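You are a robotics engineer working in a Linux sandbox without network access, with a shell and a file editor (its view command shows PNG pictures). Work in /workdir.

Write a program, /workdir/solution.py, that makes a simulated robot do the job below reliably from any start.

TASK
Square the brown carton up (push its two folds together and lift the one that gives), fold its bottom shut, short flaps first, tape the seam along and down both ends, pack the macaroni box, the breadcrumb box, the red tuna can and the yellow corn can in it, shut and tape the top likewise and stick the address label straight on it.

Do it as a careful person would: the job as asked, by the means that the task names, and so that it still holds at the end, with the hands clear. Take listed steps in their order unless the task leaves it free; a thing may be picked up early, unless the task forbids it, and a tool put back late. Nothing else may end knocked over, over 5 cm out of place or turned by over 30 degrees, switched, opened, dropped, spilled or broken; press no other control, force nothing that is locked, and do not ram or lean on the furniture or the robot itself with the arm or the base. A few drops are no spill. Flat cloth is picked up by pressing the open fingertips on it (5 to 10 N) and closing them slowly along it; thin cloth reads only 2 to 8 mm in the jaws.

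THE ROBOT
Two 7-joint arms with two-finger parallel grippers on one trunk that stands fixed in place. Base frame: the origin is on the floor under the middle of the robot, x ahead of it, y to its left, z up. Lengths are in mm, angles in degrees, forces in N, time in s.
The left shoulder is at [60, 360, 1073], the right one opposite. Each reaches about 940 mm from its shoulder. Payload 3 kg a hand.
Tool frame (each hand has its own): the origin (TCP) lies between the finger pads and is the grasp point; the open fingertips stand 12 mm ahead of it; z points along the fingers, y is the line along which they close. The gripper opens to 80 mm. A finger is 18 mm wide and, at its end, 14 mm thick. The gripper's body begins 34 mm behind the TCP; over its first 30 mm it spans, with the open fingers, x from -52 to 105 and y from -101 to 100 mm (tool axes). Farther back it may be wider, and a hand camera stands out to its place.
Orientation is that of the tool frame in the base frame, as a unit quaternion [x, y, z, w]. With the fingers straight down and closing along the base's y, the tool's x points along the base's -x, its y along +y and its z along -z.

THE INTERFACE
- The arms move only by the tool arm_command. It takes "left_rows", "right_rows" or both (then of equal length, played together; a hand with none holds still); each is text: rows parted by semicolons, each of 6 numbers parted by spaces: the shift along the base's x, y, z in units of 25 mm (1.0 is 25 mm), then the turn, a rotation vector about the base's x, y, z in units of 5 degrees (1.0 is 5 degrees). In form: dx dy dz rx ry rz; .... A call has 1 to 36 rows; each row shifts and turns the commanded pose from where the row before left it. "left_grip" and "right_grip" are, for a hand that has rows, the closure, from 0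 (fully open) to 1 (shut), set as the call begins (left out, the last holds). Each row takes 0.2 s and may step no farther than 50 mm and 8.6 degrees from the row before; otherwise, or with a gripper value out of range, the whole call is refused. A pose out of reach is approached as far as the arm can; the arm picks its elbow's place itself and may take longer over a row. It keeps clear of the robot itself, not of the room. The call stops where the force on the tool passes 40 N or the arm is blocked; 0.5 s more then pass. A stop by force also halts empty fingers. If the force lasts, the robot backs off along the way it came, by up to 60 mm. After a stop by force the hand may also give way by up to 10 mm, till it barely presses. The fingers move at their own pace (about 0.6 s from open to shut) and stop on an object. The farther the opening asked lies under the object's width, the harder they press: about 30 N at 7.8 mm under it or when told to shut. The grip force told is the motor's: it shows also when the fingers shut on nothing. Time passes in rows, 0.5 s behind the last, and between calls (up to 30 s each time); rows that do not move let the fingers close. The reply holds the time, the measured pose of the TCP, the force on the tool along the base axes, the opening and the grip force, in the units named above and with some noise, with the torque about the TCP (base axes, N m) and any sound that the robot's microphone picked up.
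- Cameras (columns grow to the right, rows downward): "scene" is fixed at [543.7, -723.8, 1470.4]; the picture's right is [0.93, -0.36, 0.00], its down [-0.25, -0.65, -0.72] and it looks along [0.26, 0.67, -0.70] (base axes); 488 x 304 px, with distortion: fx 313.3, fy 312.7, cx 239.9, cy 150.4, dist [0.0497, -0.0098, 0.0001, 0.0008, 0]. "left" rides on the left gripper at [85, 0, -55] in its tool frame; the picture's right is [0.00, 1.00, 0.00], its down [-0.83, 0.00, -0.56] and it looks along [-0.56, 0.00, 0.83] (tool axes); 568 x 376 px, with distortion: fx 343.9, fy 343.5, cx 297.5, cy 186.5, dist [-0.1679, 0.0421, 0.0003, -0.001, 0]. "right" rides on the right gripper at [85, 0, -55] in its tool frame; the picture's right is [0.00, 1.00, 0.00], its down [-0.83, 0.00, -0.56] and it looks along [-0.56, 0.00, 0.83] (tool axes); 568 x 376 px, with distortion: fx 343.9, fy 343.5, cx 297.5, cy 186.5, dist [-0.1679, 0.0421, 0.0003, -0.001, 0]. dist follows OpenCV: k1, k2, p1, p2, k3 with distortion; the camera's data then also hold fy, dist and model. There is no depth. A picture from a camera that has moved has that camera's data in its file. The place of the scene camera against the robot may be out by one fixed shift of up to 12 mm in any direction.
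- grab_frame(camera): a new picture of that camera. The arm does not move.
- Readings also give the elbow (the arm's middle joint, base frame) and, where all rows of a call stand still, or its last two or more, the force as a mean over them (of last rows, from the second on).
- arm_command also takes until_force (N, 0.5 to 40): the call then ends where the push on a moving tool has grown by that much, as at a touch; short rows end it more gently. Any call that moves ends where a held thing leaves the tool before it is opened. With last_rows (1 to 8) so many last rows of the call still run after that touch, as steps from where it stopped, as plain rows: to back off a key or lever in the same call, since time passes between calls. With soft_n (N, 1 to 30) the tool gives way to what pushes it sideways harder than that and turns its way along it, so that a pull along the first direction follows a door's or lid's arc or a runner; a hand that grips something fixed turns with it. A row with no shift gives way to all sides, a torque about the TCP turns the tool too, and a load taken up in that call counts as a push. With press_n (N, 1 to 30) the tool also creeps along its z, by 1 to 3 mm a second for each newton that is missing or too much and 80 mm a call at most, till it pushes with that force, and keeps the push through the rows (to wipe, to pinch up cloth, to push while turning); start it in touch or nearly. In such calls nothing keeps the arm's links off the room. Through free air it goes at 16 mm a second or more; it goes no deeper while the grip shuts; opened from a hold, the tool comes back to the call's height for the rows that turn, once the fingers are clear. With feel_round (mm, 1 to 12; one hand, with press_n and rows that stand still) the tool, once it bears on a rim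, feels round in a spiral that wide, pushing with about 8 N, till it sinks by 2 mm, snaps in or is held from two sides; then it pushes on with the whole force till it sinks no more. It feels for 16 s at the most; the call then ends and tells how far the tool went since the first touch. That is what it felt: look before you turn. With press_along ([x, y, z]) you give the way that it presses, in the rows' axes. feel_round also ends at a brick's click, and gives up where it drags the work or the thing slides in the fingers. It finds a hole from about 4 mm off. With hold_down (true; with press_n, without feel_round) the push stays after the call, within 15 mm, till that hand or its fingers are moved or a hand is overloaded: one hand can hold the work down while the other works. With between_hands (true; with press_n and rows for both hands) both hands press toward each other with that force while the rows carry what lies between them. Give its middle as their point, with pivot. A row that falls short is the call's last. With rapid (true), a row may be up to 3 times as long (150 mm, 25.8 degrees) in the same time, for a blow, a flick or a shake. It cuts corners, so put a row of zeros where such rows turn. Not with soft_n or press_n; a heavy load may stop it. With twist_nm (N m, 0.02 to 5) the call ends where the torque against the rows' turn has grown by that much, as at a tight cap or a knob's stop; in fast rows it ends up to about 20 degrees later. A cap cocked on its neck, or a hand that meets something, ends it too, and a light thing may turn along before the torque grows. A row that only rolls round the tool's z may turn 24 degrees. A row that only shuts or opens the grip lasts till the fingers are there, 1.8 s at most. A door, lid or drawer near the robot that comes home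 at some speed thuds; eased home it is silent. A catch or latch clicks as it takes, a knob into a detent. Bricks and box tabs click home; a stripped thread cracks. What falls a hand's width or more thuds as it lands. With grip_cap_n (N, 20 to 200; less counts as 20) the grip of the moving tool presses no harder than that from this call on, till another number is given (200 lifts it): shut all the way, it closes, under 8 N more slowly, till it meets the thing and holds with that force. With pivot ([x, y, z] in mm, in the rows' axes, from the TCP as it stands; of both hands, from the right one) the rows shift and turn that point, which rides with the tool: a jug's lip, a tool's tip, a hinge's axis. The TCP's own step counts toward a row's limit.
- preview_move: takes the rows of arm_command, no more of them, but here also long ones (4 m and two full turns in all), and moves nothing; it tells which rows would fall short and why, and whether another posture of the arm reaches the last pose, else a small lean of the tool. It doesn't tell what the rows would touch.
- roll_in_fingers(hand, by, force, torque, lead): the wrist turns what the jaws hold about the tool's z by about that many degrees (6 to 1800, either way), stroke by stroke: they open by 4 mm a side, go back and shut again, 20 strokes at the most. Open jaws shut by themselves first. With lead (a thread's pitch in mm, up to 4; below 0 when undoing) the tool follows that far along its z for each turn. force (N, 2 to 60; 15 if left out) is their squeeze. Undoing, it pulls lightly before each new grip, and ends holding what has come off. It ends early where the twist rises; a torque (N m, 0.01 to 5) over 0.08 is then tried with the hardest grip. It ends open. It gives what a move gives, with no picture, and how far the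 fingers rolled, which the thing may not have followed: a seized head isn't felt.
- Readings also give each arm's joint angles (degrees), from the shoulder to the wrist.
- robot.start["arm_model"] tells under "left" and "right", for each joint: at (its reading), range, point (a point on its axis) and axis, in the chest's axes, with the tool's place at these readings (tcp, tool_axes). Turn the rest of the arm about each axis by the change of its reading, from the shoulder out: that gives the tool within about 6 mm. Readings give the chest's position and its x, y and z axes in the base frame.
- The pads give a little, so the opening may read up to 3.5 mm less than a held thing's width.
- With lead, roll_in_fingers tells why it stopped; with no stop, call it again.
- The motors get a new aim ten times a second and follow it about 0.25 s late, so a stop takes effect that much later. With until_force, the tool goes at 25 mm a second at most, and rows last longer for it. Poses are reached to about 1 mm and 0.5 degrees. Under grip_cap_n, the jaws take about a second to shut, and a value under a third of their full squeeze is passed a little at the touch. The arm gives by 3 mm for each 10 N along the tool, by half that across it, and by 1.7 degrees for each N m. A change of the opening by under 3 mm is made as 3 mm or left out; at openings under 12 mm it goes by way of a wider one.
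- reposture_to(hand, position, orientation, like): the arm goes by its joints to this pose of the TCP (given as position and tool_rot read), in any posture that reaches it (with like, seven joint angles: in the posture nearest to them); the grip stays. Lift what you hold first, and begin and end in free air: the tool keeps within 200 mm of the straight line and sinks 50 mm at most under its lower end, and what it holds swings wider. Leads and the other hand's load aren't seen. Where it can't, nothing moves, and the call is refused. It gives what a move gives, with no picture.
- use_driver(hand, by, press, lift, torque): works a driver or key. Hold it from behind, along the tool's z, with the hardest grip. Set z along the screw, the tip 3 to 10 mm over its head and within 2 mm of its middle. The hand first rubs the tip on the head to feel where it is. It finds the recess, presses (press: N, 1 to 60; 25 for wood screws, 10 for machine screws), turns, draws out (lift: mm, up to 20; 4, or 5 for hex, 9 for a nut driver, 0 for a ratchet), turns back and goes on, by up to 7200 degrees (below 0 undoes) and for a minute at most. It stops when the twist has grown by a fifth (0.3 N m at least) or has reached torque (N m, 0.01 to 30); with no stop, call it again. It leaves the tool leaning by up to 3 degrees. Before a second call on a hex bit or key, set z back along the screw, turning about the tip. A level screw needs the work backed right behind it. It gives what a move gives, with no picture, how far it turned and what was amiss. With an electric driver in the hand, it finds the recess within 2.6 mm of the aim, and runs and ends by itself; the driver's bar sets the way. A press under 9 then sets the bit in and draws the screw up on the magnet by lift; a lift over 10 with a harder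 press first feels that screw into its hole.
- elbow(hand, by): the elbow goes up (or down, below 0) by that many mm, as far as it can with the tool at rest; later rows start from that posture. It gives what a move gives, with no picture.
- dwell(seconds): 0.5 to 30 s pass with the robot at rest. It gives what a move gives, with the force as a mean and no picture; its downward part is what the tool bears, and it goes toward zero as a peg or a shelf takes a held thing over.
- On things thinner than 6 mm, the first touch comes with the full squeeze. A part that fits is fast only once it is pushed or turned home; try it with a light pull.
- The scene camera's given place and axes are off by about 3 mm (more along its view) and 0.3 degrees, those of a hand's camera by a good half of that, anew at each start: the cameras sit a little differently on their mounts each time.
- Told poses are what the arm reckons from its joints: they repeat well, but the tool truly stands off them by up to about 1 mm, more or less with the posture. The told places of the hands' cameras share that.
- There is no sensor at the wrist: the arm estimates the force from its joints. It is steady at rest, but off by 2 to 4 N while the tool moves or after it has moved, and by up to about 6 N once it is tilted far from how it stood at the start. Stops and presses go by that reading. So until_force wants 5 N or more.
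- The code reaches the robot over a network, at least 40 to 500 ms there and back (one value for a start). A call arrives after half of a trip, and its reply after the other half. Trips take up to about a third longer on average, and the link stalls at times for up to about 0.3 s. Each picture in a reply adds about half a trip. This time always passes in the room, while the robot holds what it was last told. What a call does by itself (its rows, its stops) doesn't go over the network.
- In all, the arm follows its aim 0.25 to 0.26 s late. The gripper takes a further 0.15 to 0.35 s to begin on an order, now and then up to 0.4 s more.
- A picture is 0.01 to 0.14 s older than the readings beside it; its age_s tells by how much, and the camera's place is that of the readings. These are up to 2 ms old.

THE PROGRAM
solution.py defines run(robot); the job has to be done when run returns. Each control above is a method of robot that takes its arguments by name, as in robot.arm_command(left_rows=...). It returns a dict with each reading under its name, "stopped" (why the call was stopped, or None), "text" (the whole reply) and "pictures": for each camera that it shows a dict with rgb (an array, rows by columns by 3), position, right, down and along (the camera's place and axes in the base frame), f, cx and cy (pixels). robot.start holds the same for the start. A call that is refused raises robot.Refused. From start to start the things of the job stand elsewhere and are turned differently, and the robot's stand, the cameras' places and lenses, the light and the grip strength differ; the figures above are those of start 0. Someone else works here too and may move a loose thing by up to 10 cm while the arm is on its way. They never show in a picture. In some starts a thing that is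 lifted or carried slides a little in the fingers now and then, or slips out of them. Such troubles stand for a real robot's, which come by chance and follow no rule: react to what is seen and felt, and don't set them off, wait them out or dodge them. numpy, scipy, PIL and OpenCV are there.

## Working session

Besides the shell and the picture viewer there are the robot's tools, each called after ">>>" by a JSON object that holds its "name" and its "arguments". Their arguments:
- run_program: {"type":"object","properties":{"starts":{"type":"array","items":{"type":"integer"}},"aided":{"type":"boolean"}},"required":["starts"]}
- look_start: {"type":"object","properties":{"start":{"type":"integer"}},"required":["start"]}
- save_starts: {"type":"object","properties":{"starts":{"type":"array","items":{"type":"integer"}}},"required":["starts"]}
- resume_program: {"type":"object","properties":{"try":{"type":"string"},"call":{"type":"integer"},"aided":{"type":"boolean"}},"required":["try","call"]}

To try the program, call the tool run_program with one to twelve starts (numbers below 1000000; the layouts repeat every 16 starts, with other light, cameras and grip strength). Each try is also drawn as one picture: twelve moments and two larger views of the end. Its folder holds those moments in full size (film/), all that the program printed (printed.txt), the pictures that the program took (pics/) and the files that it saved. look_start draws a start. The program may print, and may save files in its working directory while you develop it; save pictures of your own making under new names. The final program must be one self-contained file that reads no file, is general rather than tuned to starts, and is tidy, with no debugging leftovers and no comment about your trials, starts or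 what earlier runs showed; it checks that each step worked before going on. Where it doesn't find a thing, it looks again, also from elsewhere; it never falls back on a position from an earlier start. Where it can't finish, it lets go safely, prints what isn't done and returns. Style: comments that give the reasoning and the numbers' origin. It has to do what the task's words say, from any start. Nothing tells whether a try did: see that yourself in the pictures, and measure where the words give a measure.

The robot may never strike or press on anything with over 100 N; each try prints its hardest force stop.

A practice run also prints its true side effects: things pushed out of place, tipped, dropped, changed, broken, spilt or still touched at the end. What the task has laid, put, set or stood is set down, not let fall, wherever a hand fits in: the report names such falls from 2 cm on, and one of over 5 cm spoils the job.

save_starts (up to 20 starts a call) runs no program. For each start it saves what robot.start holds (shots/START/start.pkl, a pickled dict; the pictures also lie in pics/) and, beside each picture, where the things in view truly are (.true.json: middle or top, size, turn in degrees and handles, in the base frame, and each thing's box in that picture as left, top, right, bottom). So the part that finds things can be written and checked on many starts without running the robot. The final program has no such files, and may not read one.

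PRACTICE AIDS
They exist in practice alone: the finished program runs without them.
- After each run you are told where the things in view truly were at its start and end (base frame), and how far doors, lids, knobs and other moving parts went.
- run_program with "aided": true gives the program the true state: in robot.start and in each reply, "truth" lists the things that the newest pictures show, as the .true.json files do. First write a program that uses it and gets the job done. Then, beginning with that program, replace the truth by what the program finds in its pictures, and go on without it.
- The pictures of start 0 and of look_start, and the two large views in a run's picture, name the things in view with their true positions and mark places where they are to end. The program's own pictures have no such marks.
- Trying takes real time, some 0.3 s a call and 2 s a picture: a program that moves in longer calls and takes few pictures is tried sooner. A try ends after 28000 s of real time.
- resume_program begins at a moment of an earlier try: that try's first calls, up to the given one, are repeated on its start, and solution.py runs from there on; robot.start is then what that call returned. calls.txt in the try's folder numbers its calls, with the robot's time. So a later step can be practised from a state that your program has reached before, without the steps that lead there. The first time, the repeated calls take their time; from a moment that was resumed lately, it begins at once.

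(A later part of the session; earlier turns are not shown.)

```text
truly, at the end (base frame, mm): brown carton middle [669.0, -253.0, 802.0], turned 178.0 degrees; address label middle [668.0, -140.0, 855.0], turned -92.0 degrees; brown carton right top flap middle [595.0, -172.0, 849.0], turned to 89.9 degrees (shut 90.0, open 0.0); brown carton back top flap middle [666.0, -137.0, 853.0], turned to 90.2 degrees (shut 90.0, open 0.0); brown carton front top flap middle [670.0, -215.0, 853.0], turned to 90.2 degrees (shut 90.0, open 0.0); brown carton right wall middle [556.0, -172.0, 802.0], turned to 87.5 degrees (shut 90.0, open 0.0); brown carton back wall middle [667.0, -99.0, 802.0], turned to 92.5 degrees (shut 90.0, open 0.0); brown carton left top flap middle [742.0, -180.0, 849.0], turned to 89.9 degrees (shut 90.0, open 0.0); brown carton left wall middle [780.0, -179.0, 802.0], turned to 87.5 degrees (shut 90.0, open 0.0)
truly, parts that move: brown carton back bottom flap turns from 90 (shut) to 0 (open) degrees: 0 at the start, -62 to 90.3 on the way, 90 at the end; brown carton front bottom flap turns from 90 (shut) to 0 (open) degrees: 0 at the start, -62.7 to 90.3 on the way, 90 at the end; brown carton right bottom flap turns from 90 (shut) to 0 (open) degrees: -0 at the start, -1.4 to 126.7 on the way, 89.7 at the end; brown carton left bottom flap turns from 90 (shut) to 0 (open) degrees: 0 at the start, 0 to 126.9 on the way, 89.7 at the end; brown carton back wall turns from 90 (shut) to 0 (open) degrees: 178 at the start, 45 to 178 on the way, 92.5 at the end; brown carton left wall turns from 90 (shut) to 0 (open) degrees: 2 at the start, 2 to 135 on the way, 87.5 at the end; brown carton back top flap turns from 90 (shut) to 0 (open) degrees: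 0 at the start, -82.7 to 90.3 on the way, 90.2 at the end; brown carton front top flap turns from 90 (shut) to 0 (open) degrees: 0 at the start, -81.9 to 90.3 on the way, 90.2 at the end

start 115: the program ran to its end; ended at 1001 s after 356 calls; force stops 0; side effects: none; picture: runs/093_start115/film.png
truly, at the start (base frame, mm): brown carton middle [723.0, -25.0, 752.0], turned -90.0 degrees; macaroni box middle [893.0, 37.0, 770.0], turned 79.0 degrees; brown carton inside top [678.0, -25.0, 828.0], turned -90.0 degrees; breadcrumb box middle [928.0, -194.0, 767.0], turned -89.0 degrees; red tuna can middle [689.0, 276.0, 769.0], turned 143.0 degrees; yellow corn can middle [588.0, 251.0, 771.0], turned 16.0 degrees; address label middle [848.0, 245.0, 825.0], turned -90.0 degrees; brown carton back bottom flap middle [634.0, -175.0, 761.0], turned to 0.0 degrees (shut 90.0, open 0.0); brown carton back wall middle [723.0, -175.0, 761.0], turned to 178.0 degrees (shut 90.0, open 0.0); red tape gun middle [747.0, -396.0, 779.0], turned 10.0 degrees; brown carton back top flap middle [812.0, -175.0, 761.0], turned to 0.0 degrees (shut 90.0, open 0.0); brown carton front bottom flap middle [634.0, -25.0, 752.0], turned to 0.0 degrees (shut 90.0, open 0.0); brown carton left bottom flap middle [638.0, 10.0, 758.0], turned to 0.0 degrees (shut 90.0, open 0.0); brown carton left wall middle [723.0, 10.0, 758.0], turned to 2.0 degrees (shut 90.0, open 0.0); brown carton front top flap middle [812.0, -25.0, 752.0], turned to 0.0 degrees (shut 90.0, open 0.0); label feeder middle [874.0, 245.0, 787.0], turned -90.0 degrees
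truly, at the end (base frame, mm): brown carton middle [667.0, -101.0, 802.0], turned 178.0 degrees; address label middle [663.0, 10.0, 855.0], turned -92.0 degrees; brown carton right top flap middle [593.0, -20.0, 849.0], turned to 89.9 degrees (shut 90.0, open 0.0); brown carton back top flap middle [665.0, 15.0, 853.0], turned to 90.2 degrees (shut 90.0, open 0.0); brown carton front top flap middle [668.0, -63.0, 853.0], turned to 90.2 degrees (shut 90.0, open 0.0); brown carton right wall middle [555.0, -20.0, 802.0], turned to 87.5 degrees (shut 90.0, open 0.0); brown carton back wall middle [666.0, 53.0, 802.0], turned to 92.5 degrees (shut 90.0, open 0.0); brown carton left top flap middle [740.0, -28.0, 849.0], turned to 89.9 degrees (shut 90.0, open 0.0); brown carton left wall middle [778.0, -27.0, 802.0], turned to 87.5 degrees (shut 90.0, open 0.0)
truly, parts that move: brown carton back bottom flap turns from 90 (shut) to 0 (open) degrees: 0 at the start, -63.4 to 90.3 on the way, 90 at the end; brown carton back wall turns from 90 (shut) to 0 (open) degrees: 178 at the start, 45 to 178 on the way, 92.5 at the end; brown carton back top flap turns from 90 (shut) to 0 (open) degrees: 0 at the start, -84.2 to 90.3 on the way, 90.2 at the end; brown carton front bottom flap turns from 90 (shut) to 0 (open) degrees: 0 at the start, -63.4 to 90.3 on the way, 90 at the end; brown carton left bottom flap turns from 90 (shut) to 0 (open) degrees: 0 at the start, 0 to 126.9 on the way, 89.7 at the end; brown carton left wall turns from 90 (shut) to 0 (open) degrees: 2 at the start, 2 to 135 on the way, 87.5 at the end; brown carton front top flap turns from 90 (shut) to 0 (open) degrees: 0 at the start, -82.7 to 90.3 on the way, 90.2 at the end; brown carton right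 bottom flap turns from 90 (shut) to 0 (open) degrees: -0 at the start, -0.6 to 127.9 on the way, 89.7 at the end

start 122: the program ran to its end; ended at 1105 s after 423 calls; force stops 0; side effects: none; picture: runs/093_start122/film.png
truly, at the start (base frame, mm): brown carton middle [723.0, -175.0, 752.0], turned -90.0 degrees; macaroni box middle [918.0, -100.0, 770.0], turned -87.0 degrees; brown carton inside top [678.0, -175.0, 828.0], turned -90.0 degrees; breadcrumb box middle [916.0, -215.0, 767.0], turned -178.0 degrees; red tuna can middle [691.0, 9.0, 769.0], turned -167.0 degrees; yellow corn can middle [601.0, -8.0, 771.0], turned 174.0 degrees; address label middle [848.0, 95.0, 825.0], turned -90.0 degrees; brown carton back bottom flap middle [634.0, -325.0, 761.0], turned to 0.0 degrees (shut 90.0, open 0.0); brown carton right bottom flap middle [638.0, -360.0, 754.0], turned to -0.0 degrees (shut 90.0, open 0.0); brown carton left bottom flap middle [638.0, -140.0, 758.0], turned to 0.0 degrees (shut 90.0, open 0.0); brown carton back wall middle [723.0, -325.0, 761.0], turned to 178.0 degrees (shut 90.0, open 0.0); brown carton right wall middle [723.0, -360.0, 754.0], turned to 2.0 degrees (shut 90.0, open 0.0); brown carton front bottom flap middle [634.0, -175.0, 752.0], turned to 0.0 degrees (shut 90.0, open 0.0); brown carton left wall middle [723.0, -140.0, 758.0], turned to 2.0 degrees (shut 90.0, open 0.0); label feeder middle [874.0, 95.0, 787.0], turned -90.0 degrees; red tape gun middle [747.0, -546.0, 779.0], turned 10.0 degrees
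truly, at the end (base frame, mm): brown carton middle [679.0, -253.0, 802.0], turned 180.0 degrees; address label middle [675.0, -141.0, 855.0], turned -91.0 degrees; brown carton right top flap middle [603.0, -174.0, 849.0], turned to 89.9 degrees (shut 90.0, open 0.0); brown carton back top flap middle [674.0, -137.0, 853.0], turned to 90.2 degrees (shut 90.0, open 0.0); brown carton front top flap middle [679.0, -215.0, 853.0], turned to 90.2 degrees (shut 90.0, open 0.0); brown carton right wall middle [565.0, -175.0, 802.0], turned to 87.8 degrees (shut 90.0, open 0.0); brown carton back wall middle [675.0, -99.0, 802.0], turned to 92.2 degrees (shut 90.0, open 0.0); brown carton left top flap middle [750.0, -178.0, 849.0], turned to 89.9 degrees (shut 90.0, open 0.0); brown carton left wall middle [789.0, -177.0, 802.0], turned to 87.8 degrees (shut 90.0, open 0.0)
truly, parts that move: brown carton back bottom flap turns from 90 (shut) to 0 (open) degrees: 0 at the start, -62.4 to 90.3 on the way, 90 at the end; brown carton right bottom flap turns from 90 (shut) to 0 (open) degrees: -0 at the start, -0 to 128.4 on the way, 89.7 at the end; brown carton left bottom flap turns from 90 (shut) to 0 (open) degrees: 0 at the start, 0 to 125.2 on the way, 89.7 at the end; brown carton back wall turns from 90 (shut) to 0 (open) degrees: 178 at the start, 45 to 178 on the way, 92.2 at the end; brown carton right wall turns from 90 (shut) to 0 (open) degrees: 2 at the start, 2 to 135 on the way, 87.8 at the end; brown carton front bottom flap turns from 90 (shut) to 0 (open) degrees: 0 at the start, -64.1 to 90.3 on the way, 90 at the end; brown carton left wall turns from 90 (shut) to 0 (open) degrees: 2 at the start, 2 to 135 on the way, 87.8 at the end; brown carton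 back top flap turns from 90 (shut) to 0 (open) degrees: 0 at the start, -82.2 to 90.3 on the way, 90.2 at the end
The right hand has lost what it held.
The right hand has lost what it held.

start 124: the program ran to its end; ended at 1060 s after 402 calls; force stops 0; side effects: none; picture: runs/093_start124/film.png
truly, at the start (base frame, mm): brown carton middle [709.0, -301.0, 752.0], turned -71.0 degrees; macaroni box middle [929.0, -192.0, 770.0], turned -105.0 degrees; brown carton inside top [667.0, -316.0, 828.0], turned -71.0 degrees; breadcrumb box middle [927.0, -381.0, 767.0], turned -129.0 degrees; red tuna can middle [639.0, -111.0, 769.0], turned 110.0 degrees; yellow corn can middle [671.0, 27.0, 771.0], turned -119.0 degrees; address label middle [875.0, -5.0, 825.0], turned -88.0 degrees; brown carton left bottom flap middle [618.0, -296.0, 758.0], turned to 0.0 degrees (shut 90.0, open 0.0); brown carton front bottom flap middle [625.0, -331.0, 752.0], turned to 0.0 degrees (shut 90.0, open 0.0); brown carton left wall middle [698.0, -268.0, 758.0], turned to 2.0 degrees (shut 90.0, open 0.0); brown carton back bottom flap middle [675.0, -472.0, 761.0], turned to 0.0 degrees (shut 90.0, open 0.0); brown carton right bottom flap middle [690.0, -504.0, 754.0], turned to -0.0 degrees (shut 90.0, open 0.0); brown carton back wall middle [759.0, -443.0, 761.0], turned to 178.0 degrees (shut 90.0, open 0.0); brown carton left top flap middle [778.0, -240.0, 758.0], turned to 0.0 degrees (shut 90.0, open 0.0)
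truly, at the end (base frame, mm): brown carton middle [672.0, -251.0, 802.0], turned 179.0 degrees; address label middle [668.0, -138.0, 855.0], turned -91.0 degrees; brown carton right top flap middle [597.0, -171.0, 849.0], turned to 89.9 degrees (shut 90.0, open 0.0); brown carton back top flap middle [668.0, -135.0, 853.0], turned to 90.2 degrees (shut 90.0, open 0.0); brown carton front top flap middle [673.0, -213.0, 853.0], turned to 90.2 degrees (shut 90.0, open 0.0); brown carton right wall middle [559.0, -172.0, 802.0], turned to 87.5 degrees (shut 90.0, open 0.0); brown carton back wall middle [669.0, -97.0, 802.0], turned to 92.5 degrees (shut 90.0, open 0.0); brown carton left top flap middle [744.0, -177.0, 849.0], turned to 89.9 degrees (shut 90.0, open 0.0); brown carton left wall middle [782.0, -176.0, 802.0], turned to 87.5 degrees (shut 90.0, open 0.0)
truly, parts that move: brown carton left bottom flap turns from 90 (shut) to 0 (open) degrees: 0 at the start, 0 to 128.1 on the way, 89.7 at the end; brown carton front bottom flap turns from 90 (shut) to 0 (open) degrees: 0 at the start, -63.2 to 90.3 on the way, 90 at the end; brown carton left wall turns from 90 (shut) to 0 (open) degrees: 2 at the start, 2 to 135 on the way, 87.5 at the end; brown carton back bottom flap turns from 90 (shut) to 0 (open) degrees: 0 at the start, -62.4 to 90.3 on the way, 90 at the end; brown carton right bottom flap turns from 90 (shut) to 0 (open) degrees: -0 at the start, -0.8 to 128.4 on the way, 89.7 at the end; brown carton back wall turns from 90 (shut) to 0 (open) degrees: 178 at the start, 45 to 178 on the way, 92.5 at the end; brown carton left top flap turns from 90 (shut) to 0 (open) degrees: 0 at the start, 0 to 113.4 on the way, 89.9 at the end; brown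 carton front top flap turns from 90 (shut) to 0 (open) degrees: 0 at the start, -82 to 90.3 on the way, 90.2 at the end
The right hand has lost what it held.
The right hand has lost what it held.

start 201: the program ran to its end; ended at 863 s after 366 calls; force stops 0; side effects: none; picture: runs/093_start201/film.png
truly, at the start (base frame, mm): brown carton middle [723.0, -200.0, 752.0], turned -101.0 degrees; macaroni box middle [916.0, -171.0, 770.0], turned -85.0 degrees; brown carton inside top [679.0, -191.0, 828.0], turned -101.0 degrees; breadcrumb box middle [902.0, -355.0, 767.0], turned -27.0 degrees; red tuna can middle [761.0, -1.0, 769.0], turned -95.0 degrees; yellow corn can middle [658.0, 84.0, 771.0], turned -166.0 degrees; address label middle [905.0, 82.0, 825.0], turned -78.0 degrees; brown carton back bottom flap middle [608.0, -330.0, 761.0], turned to 0.0 degrees (shut 90.0, open 0.0); brown carton right bottom flap middle [605.0, -365.0, 754.0], turned to -0.0 degrees (shut 90.0, open 0.0); brown carton right wall middle [688.0, -381.0, 754.0], turned to 2.0 degrees (shut 90.0, open 0.0); brown carton back wall middle [695.0, -347.0, 761.0], turned to 178.0 degrees (shut 90.0, open 0.0); brown carton front bottom flap middle [636.0, -183.0, 752.0], turned to 0.0 degrees (shut 90.0, open 0.0); brown carton left bottom flap middle [646.0, -149.0, 758.0], turned to 0.0 degrees (shut 90.0, open 0.0); brown carton back top flap middle [782.0, -363.0, 761.0], turned to 0.0 degrees (shut 90.0, open 0.0); red tape gun middle [746.0, -553.0, 779.0], turned 11.0 degrees; brown carton left wall middle [730.0, -165.0, 758.0], turned to 2.0 degrees (shut 90.0, open 0.0)
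truly, at the end (base frame, mm): brown carton middle [676.0, -248.0, 802.0], turned 179.0 degrees; address label middle [672.0, -137.0, 855.0], turned -92.0 degrees; brown carton right top flap middle [601.0, -168.0, 849.0], turned to 89.9 degrees (shut 90.0, open 0.0); brown carton back top flap middle [673.0, -133.0, 853.0], turned to 90.2 degrees (shut 90.0, open 0.0); brown carton front top flap middle [677.0, -210.0, 853.0], turned to 90.2 degrees (shut 90.0, open 0.0); brown carton right wall middle [563.0, -169.0, 802.0], turned to 87.5 degrees (shut 90.0, open 0.0); brown carton back wall middle [674.0, -95.0, 802.0], turned to 92.5 degrees (shut 90.0, open 0.0); brown carton left top flap middle [749.0, -175.0, 849.0], turned to 89.9 degrees (shut 90.0, open 0.0); brown carton left wall middle [787.0, -174.0, 802.0], turned to 87.5 degrees (shut 90.0, open 0.0)
truly, parts that move: brown carton back bottom flap turns from 90 (shut) to 0 (open) degrees: 0 at the start, -62.6 to 90.3 on the way, 90 at the end; brown carton right bottom flap turns from 90 (shut) to 0 (open) degrees: -0 at the start, -1.6 to 125.8 on the way, 89.7 at the end; brown carton right wall turns from 90 (shut) to 0 (open) degrees: 2 at the start, 2 to 135 on the way, 87.5 at the end; brown carton back wall turns from 90 (shut) to 0 (open) degrees: 178 at the start, 45 to 178 on the way, 92.5 at the end; brown carton front bottom flap turns from 90 (shut) to 0 (open) degrees: 0 at the start, -62.9 to 90.3 on the way, 90 at the end; brown carton left bottom flap turns from 90 (shut) to 0 (open) degrees: 0 at the start, 0 to 123.5 on the way, 89.7 at the end; brown carton back top flap turns from 90 (shut) to 0 (open) degrees: 0 at the start, -82.6 to 90.3 on the way, 90.2 at the end; brown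 carton left wall turns from 90 (shut) to 0 (open) degrees: 2 at the start, 2 to 135 on the way, 87.5 at the end

start 205: the program ran to its end; ended at 896 s after 370 calls; force stops 0; side effects: none; picture: runs/093_start205/film.png
truly, at the start (base frame, mm): brown carton middle [732.0, -185.0, 752.0], turned -95.0 degrees; macaroni box middle [910.0, -82.0, 770.0], turned 84.0 degrees; brown carton inside top [688.0, -181.0, 828.0], turned -95.0 degrees; breadcrumb box middle [894.0, -228.0, 767.0], turned 75.0 degrees; red tuna can middle [649.0, 52.0, 769.0], turned 90.0 degrees; yellow corn can middle [742.0, -1.0, 771.0], turned 24.0 degrees; address label middle [902.0, 77.0, 825.0], turned -109.0 degrees; brown carton back bottom flap middle [630.0, -326.0, 761.0], turned to 0.0 degrees (shut 90.0, open 0.0); brown carton right bottom flap middle [630.0, -361.0, 754.0], turned to -0.0 degrees (shut 90.0, open 0.0); brown carton front bottom flap middle [644.0, -177.0, 752.0], turned to 0.0 degrees (shut 90.0, open 0.0); brown carton back wall middle [718.0, -334.0, 761.0], turned to 178.0 degrees (shut 90.0, open 0.0); brown carton right wall middle [715.0, -369.0, 754.0], turned to 2.0 degrees (shut 90.0, open 0.0); brown carton left bottom flap middle [651.0, -142.0, 758.0], turned to 0.0 degrees (shut 90.0, open 0.0); label feeder middle [927.0, 68.0, 787.0], turned -109.0 degrees; brown carton left wall middle [735.0, -150.0, 758.0], turned to 2.0 degrees (shut 90.0, open 0.0); red tape gun middle [742.0, -518.0, 779.0], turned 9.0 degrees
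truly, at the end (base frame, mm): brown carton middle [664.0, -252.0, 802.0], turned 178.0 degrees; address label middle [663.0, -140.0, 855.0], turned -93.0 degrees; brown carton right top flap middle [590.0, -171.0, 849.0], turned to 89.9 degrees (shut 90.0, open 0.0); brown carton back top flap middle [662.0, -136.0, 853.0], turned to 90.2 degrees (shut 90.0, open 0.0); brown carton front top flap middle [666.0, -213.0, 853.0], turned to 90.2 degrees (shut 90.0, open 0.0); brown carton right wall middle [552.0, -171.0, 802.0], turned to 87.4 degrees (shut 90.0, open 0.0); brown carton back wall middle [663.0, -98.0, 802.0], turned to 92.6 degrees (shut 90.0, open 0.0); brown carton left top flap middle [737.0, -179.0, 849.0], turned to 89.9 degrees (shut 90.0, open 0.0); brown carton left wall middle [775.0, -179.0, 802.0], turned to 87.4 degrees (shut 90.0, open 0.0)
truly, parts that move: brown carton back bottom flap turns from 90 (shut) to 0 (open) degrees: 0 at the start, -62.9 to 90.3 on the way, 90 at the end; brown carton right bottom flap turns from 90 (shut) to 0 (open) degrees: -0 at the start, -0.3 to 128.2 on the way, 89.7 at the end; brown carton front bottom flap turns from 90 (shut) to 0 (open) degrees: 0 at the start, -64.2 to 90.3 on the way, 90 at the end; brown carton back wall turns from 90 (shut) to 0 (open) degrees: 178 at the start, 45 to 178 on the way, 92.6 at the end; brown carton right wall turns from 90 (shut) to 0 (open) degrees: 2 at the start, 2 to 135 on the way, 87.4 at the end; brown carton left bottom flap turns from 90 (shut) to 0 (open) degrees: 0 at the start, 0 to 128.3 on the way, 89.7 at the end; brown carton left wall turns from 90 (shut) to 0 (open) degrees: 2 at the start, 2 to 135 on the way, 87.4 at the end; brown carton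 back top flap turns from 90 (shut) to 0 (open) degrees: 0 at the start, -82 to 90.3 on the way, 90.2 at the end
The right hand has lost what it held.

start 206: the program ran to its end; ended at 883 s after 364 calls; force stops 0; side effects: none; picture: runs/093_start206/film.png
truly, at the start (base frame, mm): brown carton middle [723.0, -225.0, 752.0], turned -90.0 degrees; macaroni box middle [900.0, -194.0, 770.0], turned 89.0 degrees; brown carton inside top [678.0, -225.0, 828.0], turned -90.0 degrees; breadcrumb box middle [900.0, -381.0, 767.0], turned 116.0 degrees; red tuna can middle [606.0, 68.0, 769.0], turned 83.0 degrees; yellow corn can middle [596.0, -59.0, 771.0], turned -109.0 degrees; address label middle [848.0, 45.0, 825.0], turned -90.0 degrees; brown carton back bottom flap middle [634.0, -375.0, 761.0], turned to 0.0 degrees (shut 90.0, open 0.0); brown carton right bottom flap middle [638.0, -410.0, 754.0], turned to -0.0 degrees (shut 90.0, open 0.0); brown carton front bottom flap middle [634.0, -225.0, 752.0], turned to 0.0 degrees (shut 90.0, open 0.0); brown carton left bottom flap middle [638.0, -190.0, 758.0], turned to 0.0 degrees (shut 90.0, open 0.0); brown carton back wall middle [723.0, -375.0, 761.0], turned to 178.0 degrees (shut 90.0, open 0.0); brown carton right wall middle [723.0, -410.0, 754.0], turned to 2.0 degrees (shut 90.0, open 0.0); brown carton left wall middle [723.0, -190.0, 758.0], turned to 2.0 degrees (shut 90.0, open 0.0)
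truly, at the end (base frame, mm): brown carton middle [676.0, -252.0, 802.0], turned 179.0 degrees; address label middle [675.0, -140.0, 855.0], turned -92.0 degrees; brown carton right top flap middle [602.0, -172.0, 849.0], turned to 89.9 degrees (shut 90.0, open 0.0); brown carton back top flap middle [674.0, -136.0, 853.0], turned to 90.2 degrees (shut 90.0, open 0.0); brown carton front top flap middle [677.0, -214.0, 853.0], turned to 90.2 degrees (shut 90.0, open 0.0); brown carton right wall middle [564.0, -172.0, 802.0], turned to 88.0 degrees (shut 90.0, open 0.0); brown carton back wall middle [675.0, -98.0, 802.0], turned to 92.0 degrees (shut 90.0, open 0.0); brown carton left top flap middle [749.0, -178.0, 849.0], turned to 89.9 degrees (shut 90.0, open 0.0); brown carton left wall middle [787.0, -177.0, 802.0], turned to 88.0 degrees (shut 90.0, open 0.0)
truly, parts that move: brown carton back bottom flap turns from 90 (shut) to 0 (open) degrees: 0 at the start, -62.4 to 90.3 on the way, 90 at the end; brown carton right bottom flap turns from 90 (shut) to 0 (open) degrees: -0 at the start, -2.6 to 121.4 on the way, 89.7 at the end; brown carton front bottom flap turns from 90 (shut) to 0 (open) degrees: 0 at the start, -63.2 to 90.3 on the way, 90 at the end; brown carton left bottom flap turns from 90 (shut) to 0 (open) degrees: 0 at the start, 0 to 128.2 on the way, 89.7 at the end; brown carton back wall turns from 90 (shut) to 0 (open) degrees: 178 at the start, 45 to 178 on the way, 92 at the end; brown carton right wall turns from 90 (shut) to 0 (open) degrees: 2 at the start, 2 to 135 on the way, 88 at the end; brown carton left wall turns from 90 (shut) to 0 (open) degrees: 2 at the start, 2 to 135 on the way, 88 at the end; brown carton back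 top flap turns from 90 (shut) to 0 (open) degrees: 0 at the start, -81.9 to 90.3 on the way, 90.2 at the end

start 210: the program ran to its end; ended at 885 s after 373 calls; force stops 0; side effects: none; picture: runs/093_start210/film.png
truly, at the start (base frame, mm): brown carton middle [688.0, -141.0, 752.0], turned -74.0 degrees; macaroni box middle [721.0, 25.0, 770.0], turned 3.0 degrees; brown carton inside top [646.0, -154.0, 828.0], turned -74.0 degrees; breadcrumb box middle [924.0, -220.0, 767.0], turned 150.0 degrees; red tuna can middle [631.0, 215.0, 769.0], turned 33.0 degrees; yellow corn can middle [762.0, 115.0, 771.0], turned -27.0 degrees; address label middle [879.0, 50.0, 825.0], turned -105.0 degrees; brown carton front bottom flap middle [603.0, -166.0, 752.0], turned to 0.0 degrees (shut 90.0, open 0.0); brown carton left bottom flap middle [597.0, -131.0, 758.0], turned to 0.0 degrees (shut 90.0, open 0.0); brown carton back bottom flap middle [646.0, -310.0, 761.0], turned to 0.0 degrees (shut 90.0, open 0.0); brown carton left wall middle [678.0, -107.0, 758.0], turned to 2.0 degrees (shut 90.0, open 0.0); brown carton back wall middle [731.0, -285.0, 761.0], turned to 178.0 degrees (shut 90.0, open 0.0); brown carton left top flap middle [760.0, -83.0, 758.0], turned to 0.0 degrees (shut 90.0, open 0.0); brown carton front top flap middle [774.0, -116.0, 752.0], turned to 0.0 degrees (shut 90.0, open 0.0); brown carton back top flap middle [816.0, -260.0, 761.0], turned to 0.0 degrees (shut 90.0, open 0.0); label feeder middle [904.0, 43.0, 787.0], turned -105.0 degrees
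truly, at the end (base frame, mm): brown carton middle [678.0, -217.0, 802.0], turned 180.0 degrees; address label middle [672.0, -107.0, 855.0], turned -91.0 degrees; brown carton right top flap middle [601.0, -138.0, 849.0], turned to 89.9 degrees (shut 90.0, open 0.0); brown carton back top flap middle [672.0, -101.0, 853.0], turned to 90.2 degrees (shut 90.0, open 0.0); brown carton front top flap middle [678.0, -179.0, 853.0], turned to 90.2 degrees (shut 90.0, open 0.0); brown carton right wall middle [563.0, -139.0, 802.0], turned to 87.4 degrees (shut 90.0, open 0.0); brown carton back wall middle [672.0, -63.0, 802.0], turned to 92.5 degrees (shut 90.0, open 0.0); brown carton left top flap middle [749.0, -142.0, 849.0], turned to 89.9 degrees (shut 90.0, open 0.0); brown carton left wall middle [787.0, -141.0, 802.0], turned to 87.4 degrees (shut 90.0, open 0.0)
truly, parts that move: brown carton front bottom flap turns from 90 (shut) to 0 (open) degrees: 0 at the start, -63.7 to 90.3 on the way, 90 at the end; brown carton left bottom flap turns from 90 (shut) to 0 (open) degrees: 0 at the start, 0 to 128 on the way, 89.7 at the end; brown carton back bottom flap turns from 90 (shut) to 0 (open) degrees: 0 at the start, -62.2 to 90.3 on the way, 90 at the end; brown carton left wall turns from 90 (shut) to 0 (open) degrees: 2 at the start, 2 to 135 on the way, 87.4 at the end; brown carton back wall turns from 90 (shut) to 0 (open) degrees: 178 at the start, 45 to 178 on the way, 92.5 at the end; brown carton left top flap turns from 90 (shut) to 0 (open) degrees: 0 at the start, 0 to 114.3 on the way, 89.9 at the end; brown carton front top flap turns from 90 (shut) to 0 (open) degrees: 0 at the start, -83 to 90.3 on the way, 90.2 at the end; brown carton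 back top flap turns from 90 (shut) to 0 (open) degrees: 0 at the start, -81.9 to 90.3 on the way, 90.2 at the end
The right hand has lost what it held.
The right hand has lost what it held.

start 211: the program ran to its end; ended at 1014 s after 367 calls; force stops 0; side effects: none; picture: runs/093_start211/film.png
truly, at the start (base frame, mm): brown carton middle [723.0, -25.0, 752.0], turned -90.0 degrees; macaroni box middle [893.0, 37.0, 770.0], turned 79.0 degrees; brown carton inside top [678.0, -25.0, 828.0], turned -90.0 degrees; breadcrumb box middle [928.0, -194.0, 767.0], turned -89.0 degrees; red tuna can middle [689.0, 276.0, 769.0], turned 143.0 degrees; yellow corn can middle [588.0, 251.0, 771.0], turned 16.0 degrees; address label middle [848.0, 245.0, 825.0], turned -90.0 degrees; brown carton back bottom flap middle [634.0, -175.0, 761.0], turned to 0.0 degrees (shut 90.0, open 0.0); brown carton back wall middle [723.0, -175.0, 761.0], turned to 178.0 degrees (shut 90.0, open 0.0); brown carton front bottom flap middle [634.0, -25.0, 752.0], turned to 0.0 degrees (shut 90.0, open 0.0); red tape gun middle [747.0, -396.0, 779.0], turned 10.0 degrees; brown carton back top flap middle [812.0, -175.0, 761.0], turned to 0.0 degrees (shut 90.0, open 0.0); brown carton left bottom flap middle [638.0, 10.0, 758.0], turned to 0.0 degrees (shut 90.0, open 0.0); label feeder middle [874.0, 245.0, 787.0], turned -90.0 degrees; brown carton left wall middle [723.0, 10.0, 758.0], turned to 2.0 degrees (shut 90.0, open 0.0); brown carton front top flap middle [812.0, -25.0, 752.0], turned to 0.0 degrees (shut 90.0, open 0.0)
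truly, at the end (base frame, mm): brown carton middle [677.0, -101.0, 802.0], turned 178.0 degrees; address label middle [676.0, 11.0, 855.0], turned -92.0 degrees; brown carton right top flap middle [602.0, -21.0, 849.0], turned to 89.9 degrees (shut 90.0, open 0.0); brown carton back top flap middle [674.0, 14.0, 853.0], turned to 90.2 degrees (shut 90.0, open 0.0); brown carton front top flap middle [678.0, -63.0, 853.0], turned to 90.2 degrees (shut 90.0, open 0.0); brown carton right wall middle [564.0, -21.0, 802.0], turned to 87.4 degrees (shut 90.0, open 0.0); brown carton back wall middle [675.0, 53.0, 802.0], turned to 92.6 degrees (shut 90.0, open 0.0); brown carton left top flap middle [749.0, -28.0, 849.0], turned to 89.9 degrees (shut 90.0, open 0.0); brown carton left wall middle [788.0, -27.0, 802.0], turned to 87.4 degrees (shut 90.0, open 0.0)
truly, parts that move: brown carton back bottom flap turns from 90 (shut) to 0 (open) degrees: 0 at the start, -62.9 to 90.3 on the way, 90 at the end; brown carton back wall turns from 90 (shut) to 0 (open) degrees: 178 at the start, 45 to 178 on the way, 92.6 at the end; brown carton front bottom flap turns from 90 (shut) to 0 (open) degrees: 0 at the start, -63.8 to 90.3 on the way, 90 at the end; brown carton back top flap turns from 90 (shut) to 0 (open) degrees: 0 at the start, -82.5 to 90.3 on the way, 90.2 at the end; brown carton left bottom flap turns from 90 (shut) to 0 (open) degrees: 0 at the start, 0 to 126.1 on the way, 89.7 at the end; brown carton left wall turns from 90 (shut) to 0 (open) degrees: 2 at the start, 2 to 135 on the way, 87.4 at the end; brown carton front top flap turns from 90 (shut) to 0 (open) degrees: 0 at the start, -83.1 to 90.3 on the way, 90.2 at the end; brown carton right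 bottom flap turns from 90 (shut) to 0 (open) degrees: -0 at the start, -1.3 to 125.1 on the way, 89.7 at the end
```

```bash
cd /workdir && N=6 dev/sum 093 | sed 's/The right hand has lost what it held.//g; s/stopped in row [0-9]* (right hand): //' | cut -c1-130; python3 dev/ends.py 93; for d in runs/093_*; do grep "lift_fold" $d/log.txt | grep " UF" | awk '{printf "%s ", $8}'; done; echo; for d in runs/093_*; do grep -c "^MARK" $d/log.txt; done | tr '\n' ' '
```

```text
== 093_start1:  
#230 t567 r pick:1031 e0.5/0 827 -345 858 g2 the held thing left the tool
== 093_start107:  
#19 t32 r shift_goo:1071 e110.6/170 862 -234 900 g0 the held thing left the tool
== 093_start113: 
== 093_start115: 
== 093_start122:   
#45 t82 r shift_goo:1071 e115.1/162 856 -264 898 g23 the held thing left the tool
#210 t557 r gun_to_ho:1590 e2.4/0 712 -530 815 g0 heard: thud | the held thing left the tool
SEE fallen NOT one picture does not show how high the tape gun lies
== 093_start124:   
SEE goods tuna NOT did not see the tuna can
#177 t469 r gun_to_ho:1590 e2.5/0 750 -521 815 g0 heard: thud | the held thing left the tool
SEE fallen NOT one picture does not show how high the tape gun lies
#188 t492 r gun_to_ho:1590 e1.5/0 750 -522 815 g0 the held thing left the tool
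SEE fallen NOT one picture does not show how high the tape gun lies
== 093_start201: 
== 093_start205:  
#41 t74 r shift_goo:1071 e0.9/0 827 -320 805 g29 heard: thud | the held thing left the tool
== 093_start206: 
== 093_start21: 
== 093_start210:   
#136 t320 r gun_to_ca:1587 e331.7/106 754 -461 1087 g0 heard: thud | the held thing left the tool
SEE fallen NOT one picture does not show how high the tape gun lies
#230 t521 r pick:1031 e0.5/0 827 -315 859 g12 the held thing left the tool
== 093_start211: 
762.4 762.5 762.5 762.9 762.3 762.5 762.7 762.5 762.8 762.8 762.5 762.4 
16 16 16 16 16 16 16 16 16 16 16 16 
```

View /tmp/ends.png

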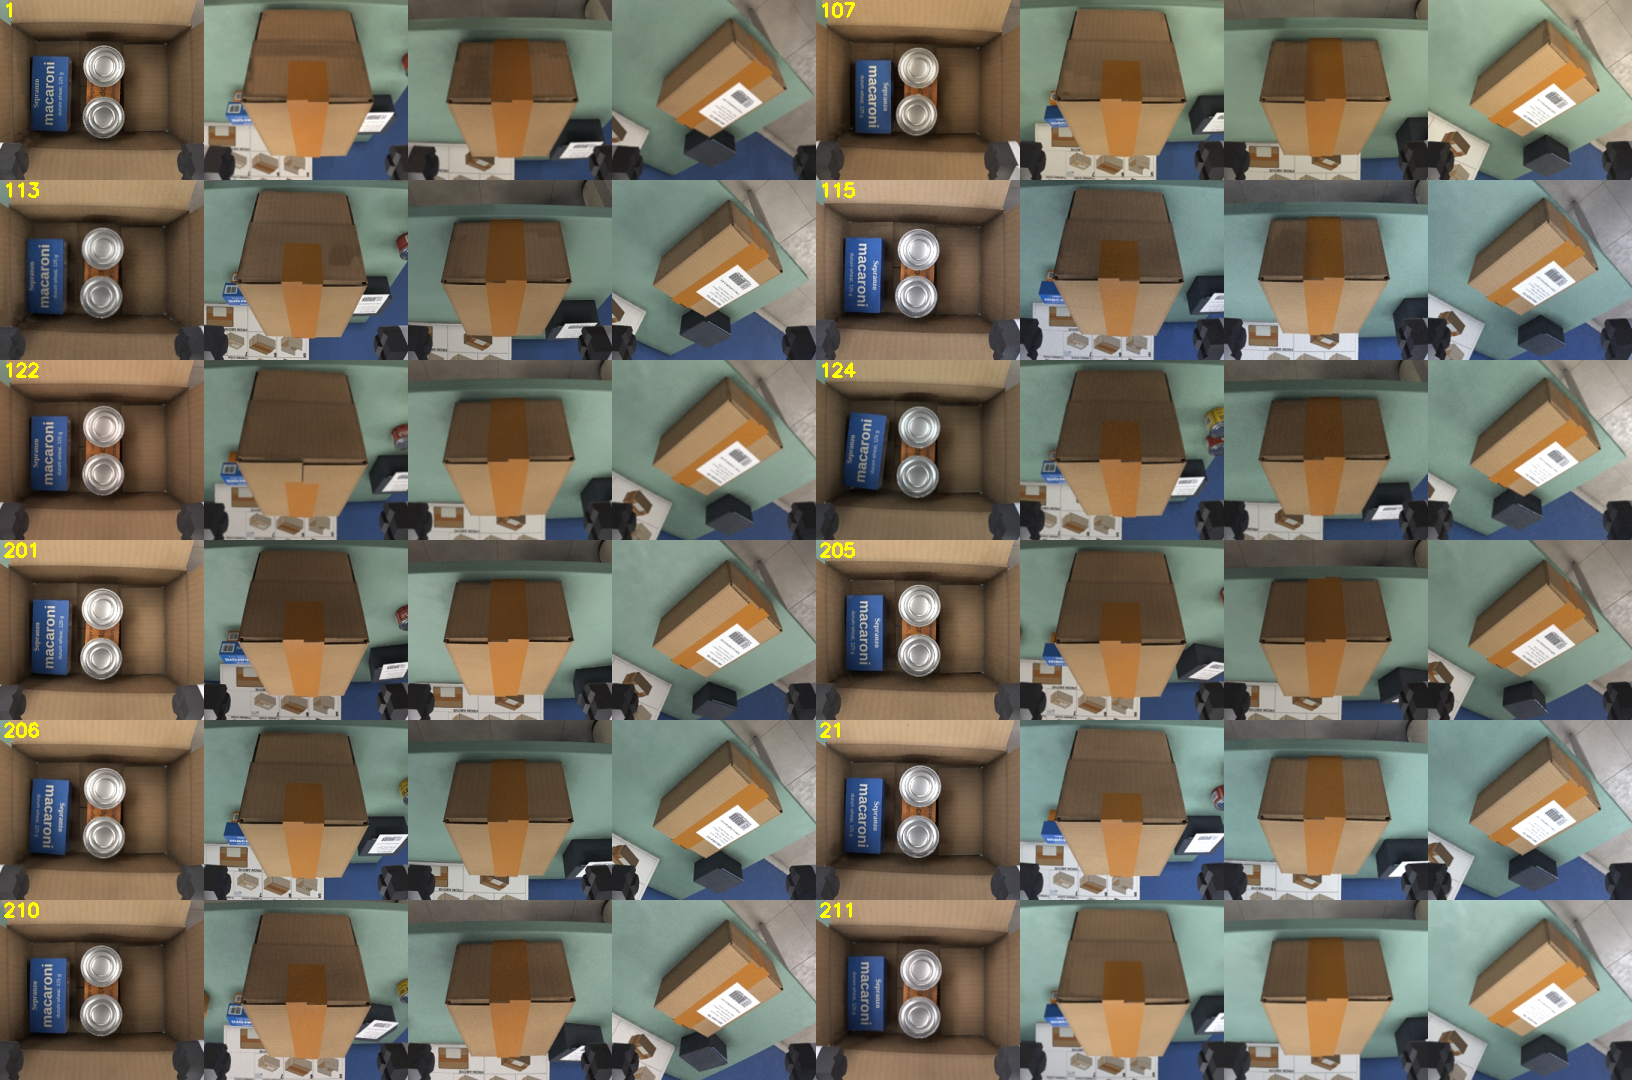

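```bash
cd /workdir; W=150 dev/s 093_start122 | grep -n "run_gun\|shut_aga\|STEP" | head -80; ls; cat dev/ends.py
```

```text
1:STEP 0 make room for the carton
149:STEP 1 square the carton up
178:STEP 2 stand it bottom up
197:STEP 3 fold the short bottom flaps
207:STEP 4 turn its seam toward the robot
226:STEP 5 shut the bottom
255:STEP 6 tape the bottom
272:#166 t409 l run_gun:1621 e1.4/0 657 -116 958 F -1 -0 -1 g79 heard: rip
273:#167 t411 l run_gun:1623 e9.4/0 659 -116 940 F -4 1 19 g79 
295:#186 t478 l shut_agai:1440 e1.5/0 624 -104 990 F -0 -1 -2 g79 
296:#186 t478 r shut_agai:1440 e1.5/0 737 -240 987 F -0 0 -0 g0 
297:#187 t482 r shut_agai:1441 e3.3/0 739 -208 943 F -4 1 7 g0 
317:#205 t529 l run_gun:1621 e0.5/0 661 -111 959 F -1 -2 -0 g79 
318:#206 t531 l run_gun:1623 e9.2/0 662 -111 941 F -3 1 18 g79 
353:STEP 7 stand it upright
386:STEP 8 open its top wide
403:STEP 9 pack the macaroni box
432:STEP 10 pack the breadcrumb box
456:STEP 11 pack the tuna can
480:STEP 12 pack the corn can
504:STEP 13 shut the top
543:STEP 14 tape the top
560:#378 t988 l run_gun:1621 e1.2/0 666 -114 888 F -1 0 -1 g79 
561:#379 t989 l run_gun:1623 e7.8/0 666 -114 867 F -4 1 13 g79 
582:STEP 15 stick the label on
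dev
pics
runs
shots
solution.py
src
start0
#!/usr/bin/env python3
"""ends.py RUN: montage of the packed inside, the taped bottom and the finished top of each try (unaided ok)"""
import sys,glob,json,cv2,numpy as np,os
run=int(sys.argv[1]); tiles=[]
def meta(f): return json.load(open(f[:-4]+'.json'))
for d in sorted(glob.glob('/workdir/runs/%03d_start*'%run)):
    pics=sorted(glob.glob(d+'/pics/*_left.png')+glob.glob(d+'/pics/*_right.png'))
    left=[f for f in pics if 'left' in os.path.basename(f)]
    inside=[f for f in left if meta(f)['along'][2]<-0.97 and 1050<meta(f)['position'][2]<1120]
    last=[f for f in pics if 'right' in os.path.basename(f)][-1]
    near=[f for f in pics if 'right' in os.path.basename(f) and abs(meta(f)['along'][2]+0.574)<0.08 and meta(f)['along'][0]>0.7]
    row=[]
    for f,crop in ((inside[-1] if inside else None,(130,40,470,340)),(near[0] if near else None,(130,40,470,340)),(near[-1] if near else None,(130,40,470,340)),(last,(130,40,470,340))):
        im=cv2.imread(f)[crop[1]:crop[3],crop[0]:crop[2]] if f else np.zeros((300,340,3),np.uint8)
        im=cv2.resize(im,None,fx=.6,fy=.6,interpolation=cv2.INTER_AREA); row.append(im)
    cv2.putText(row[0],d.split('start')[-1],(3,16),0,0.6,(0,255,255),2)
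    tiles.append(np.hstack(row))
if len(tiles)%2: tiles.append(tiles[0]*0)
cv2.imwrite('/tmp/ends.png',np.vstack([np.hstack(tiles[i:i+2]) for i in range(0,len(tiles),2)]))
```

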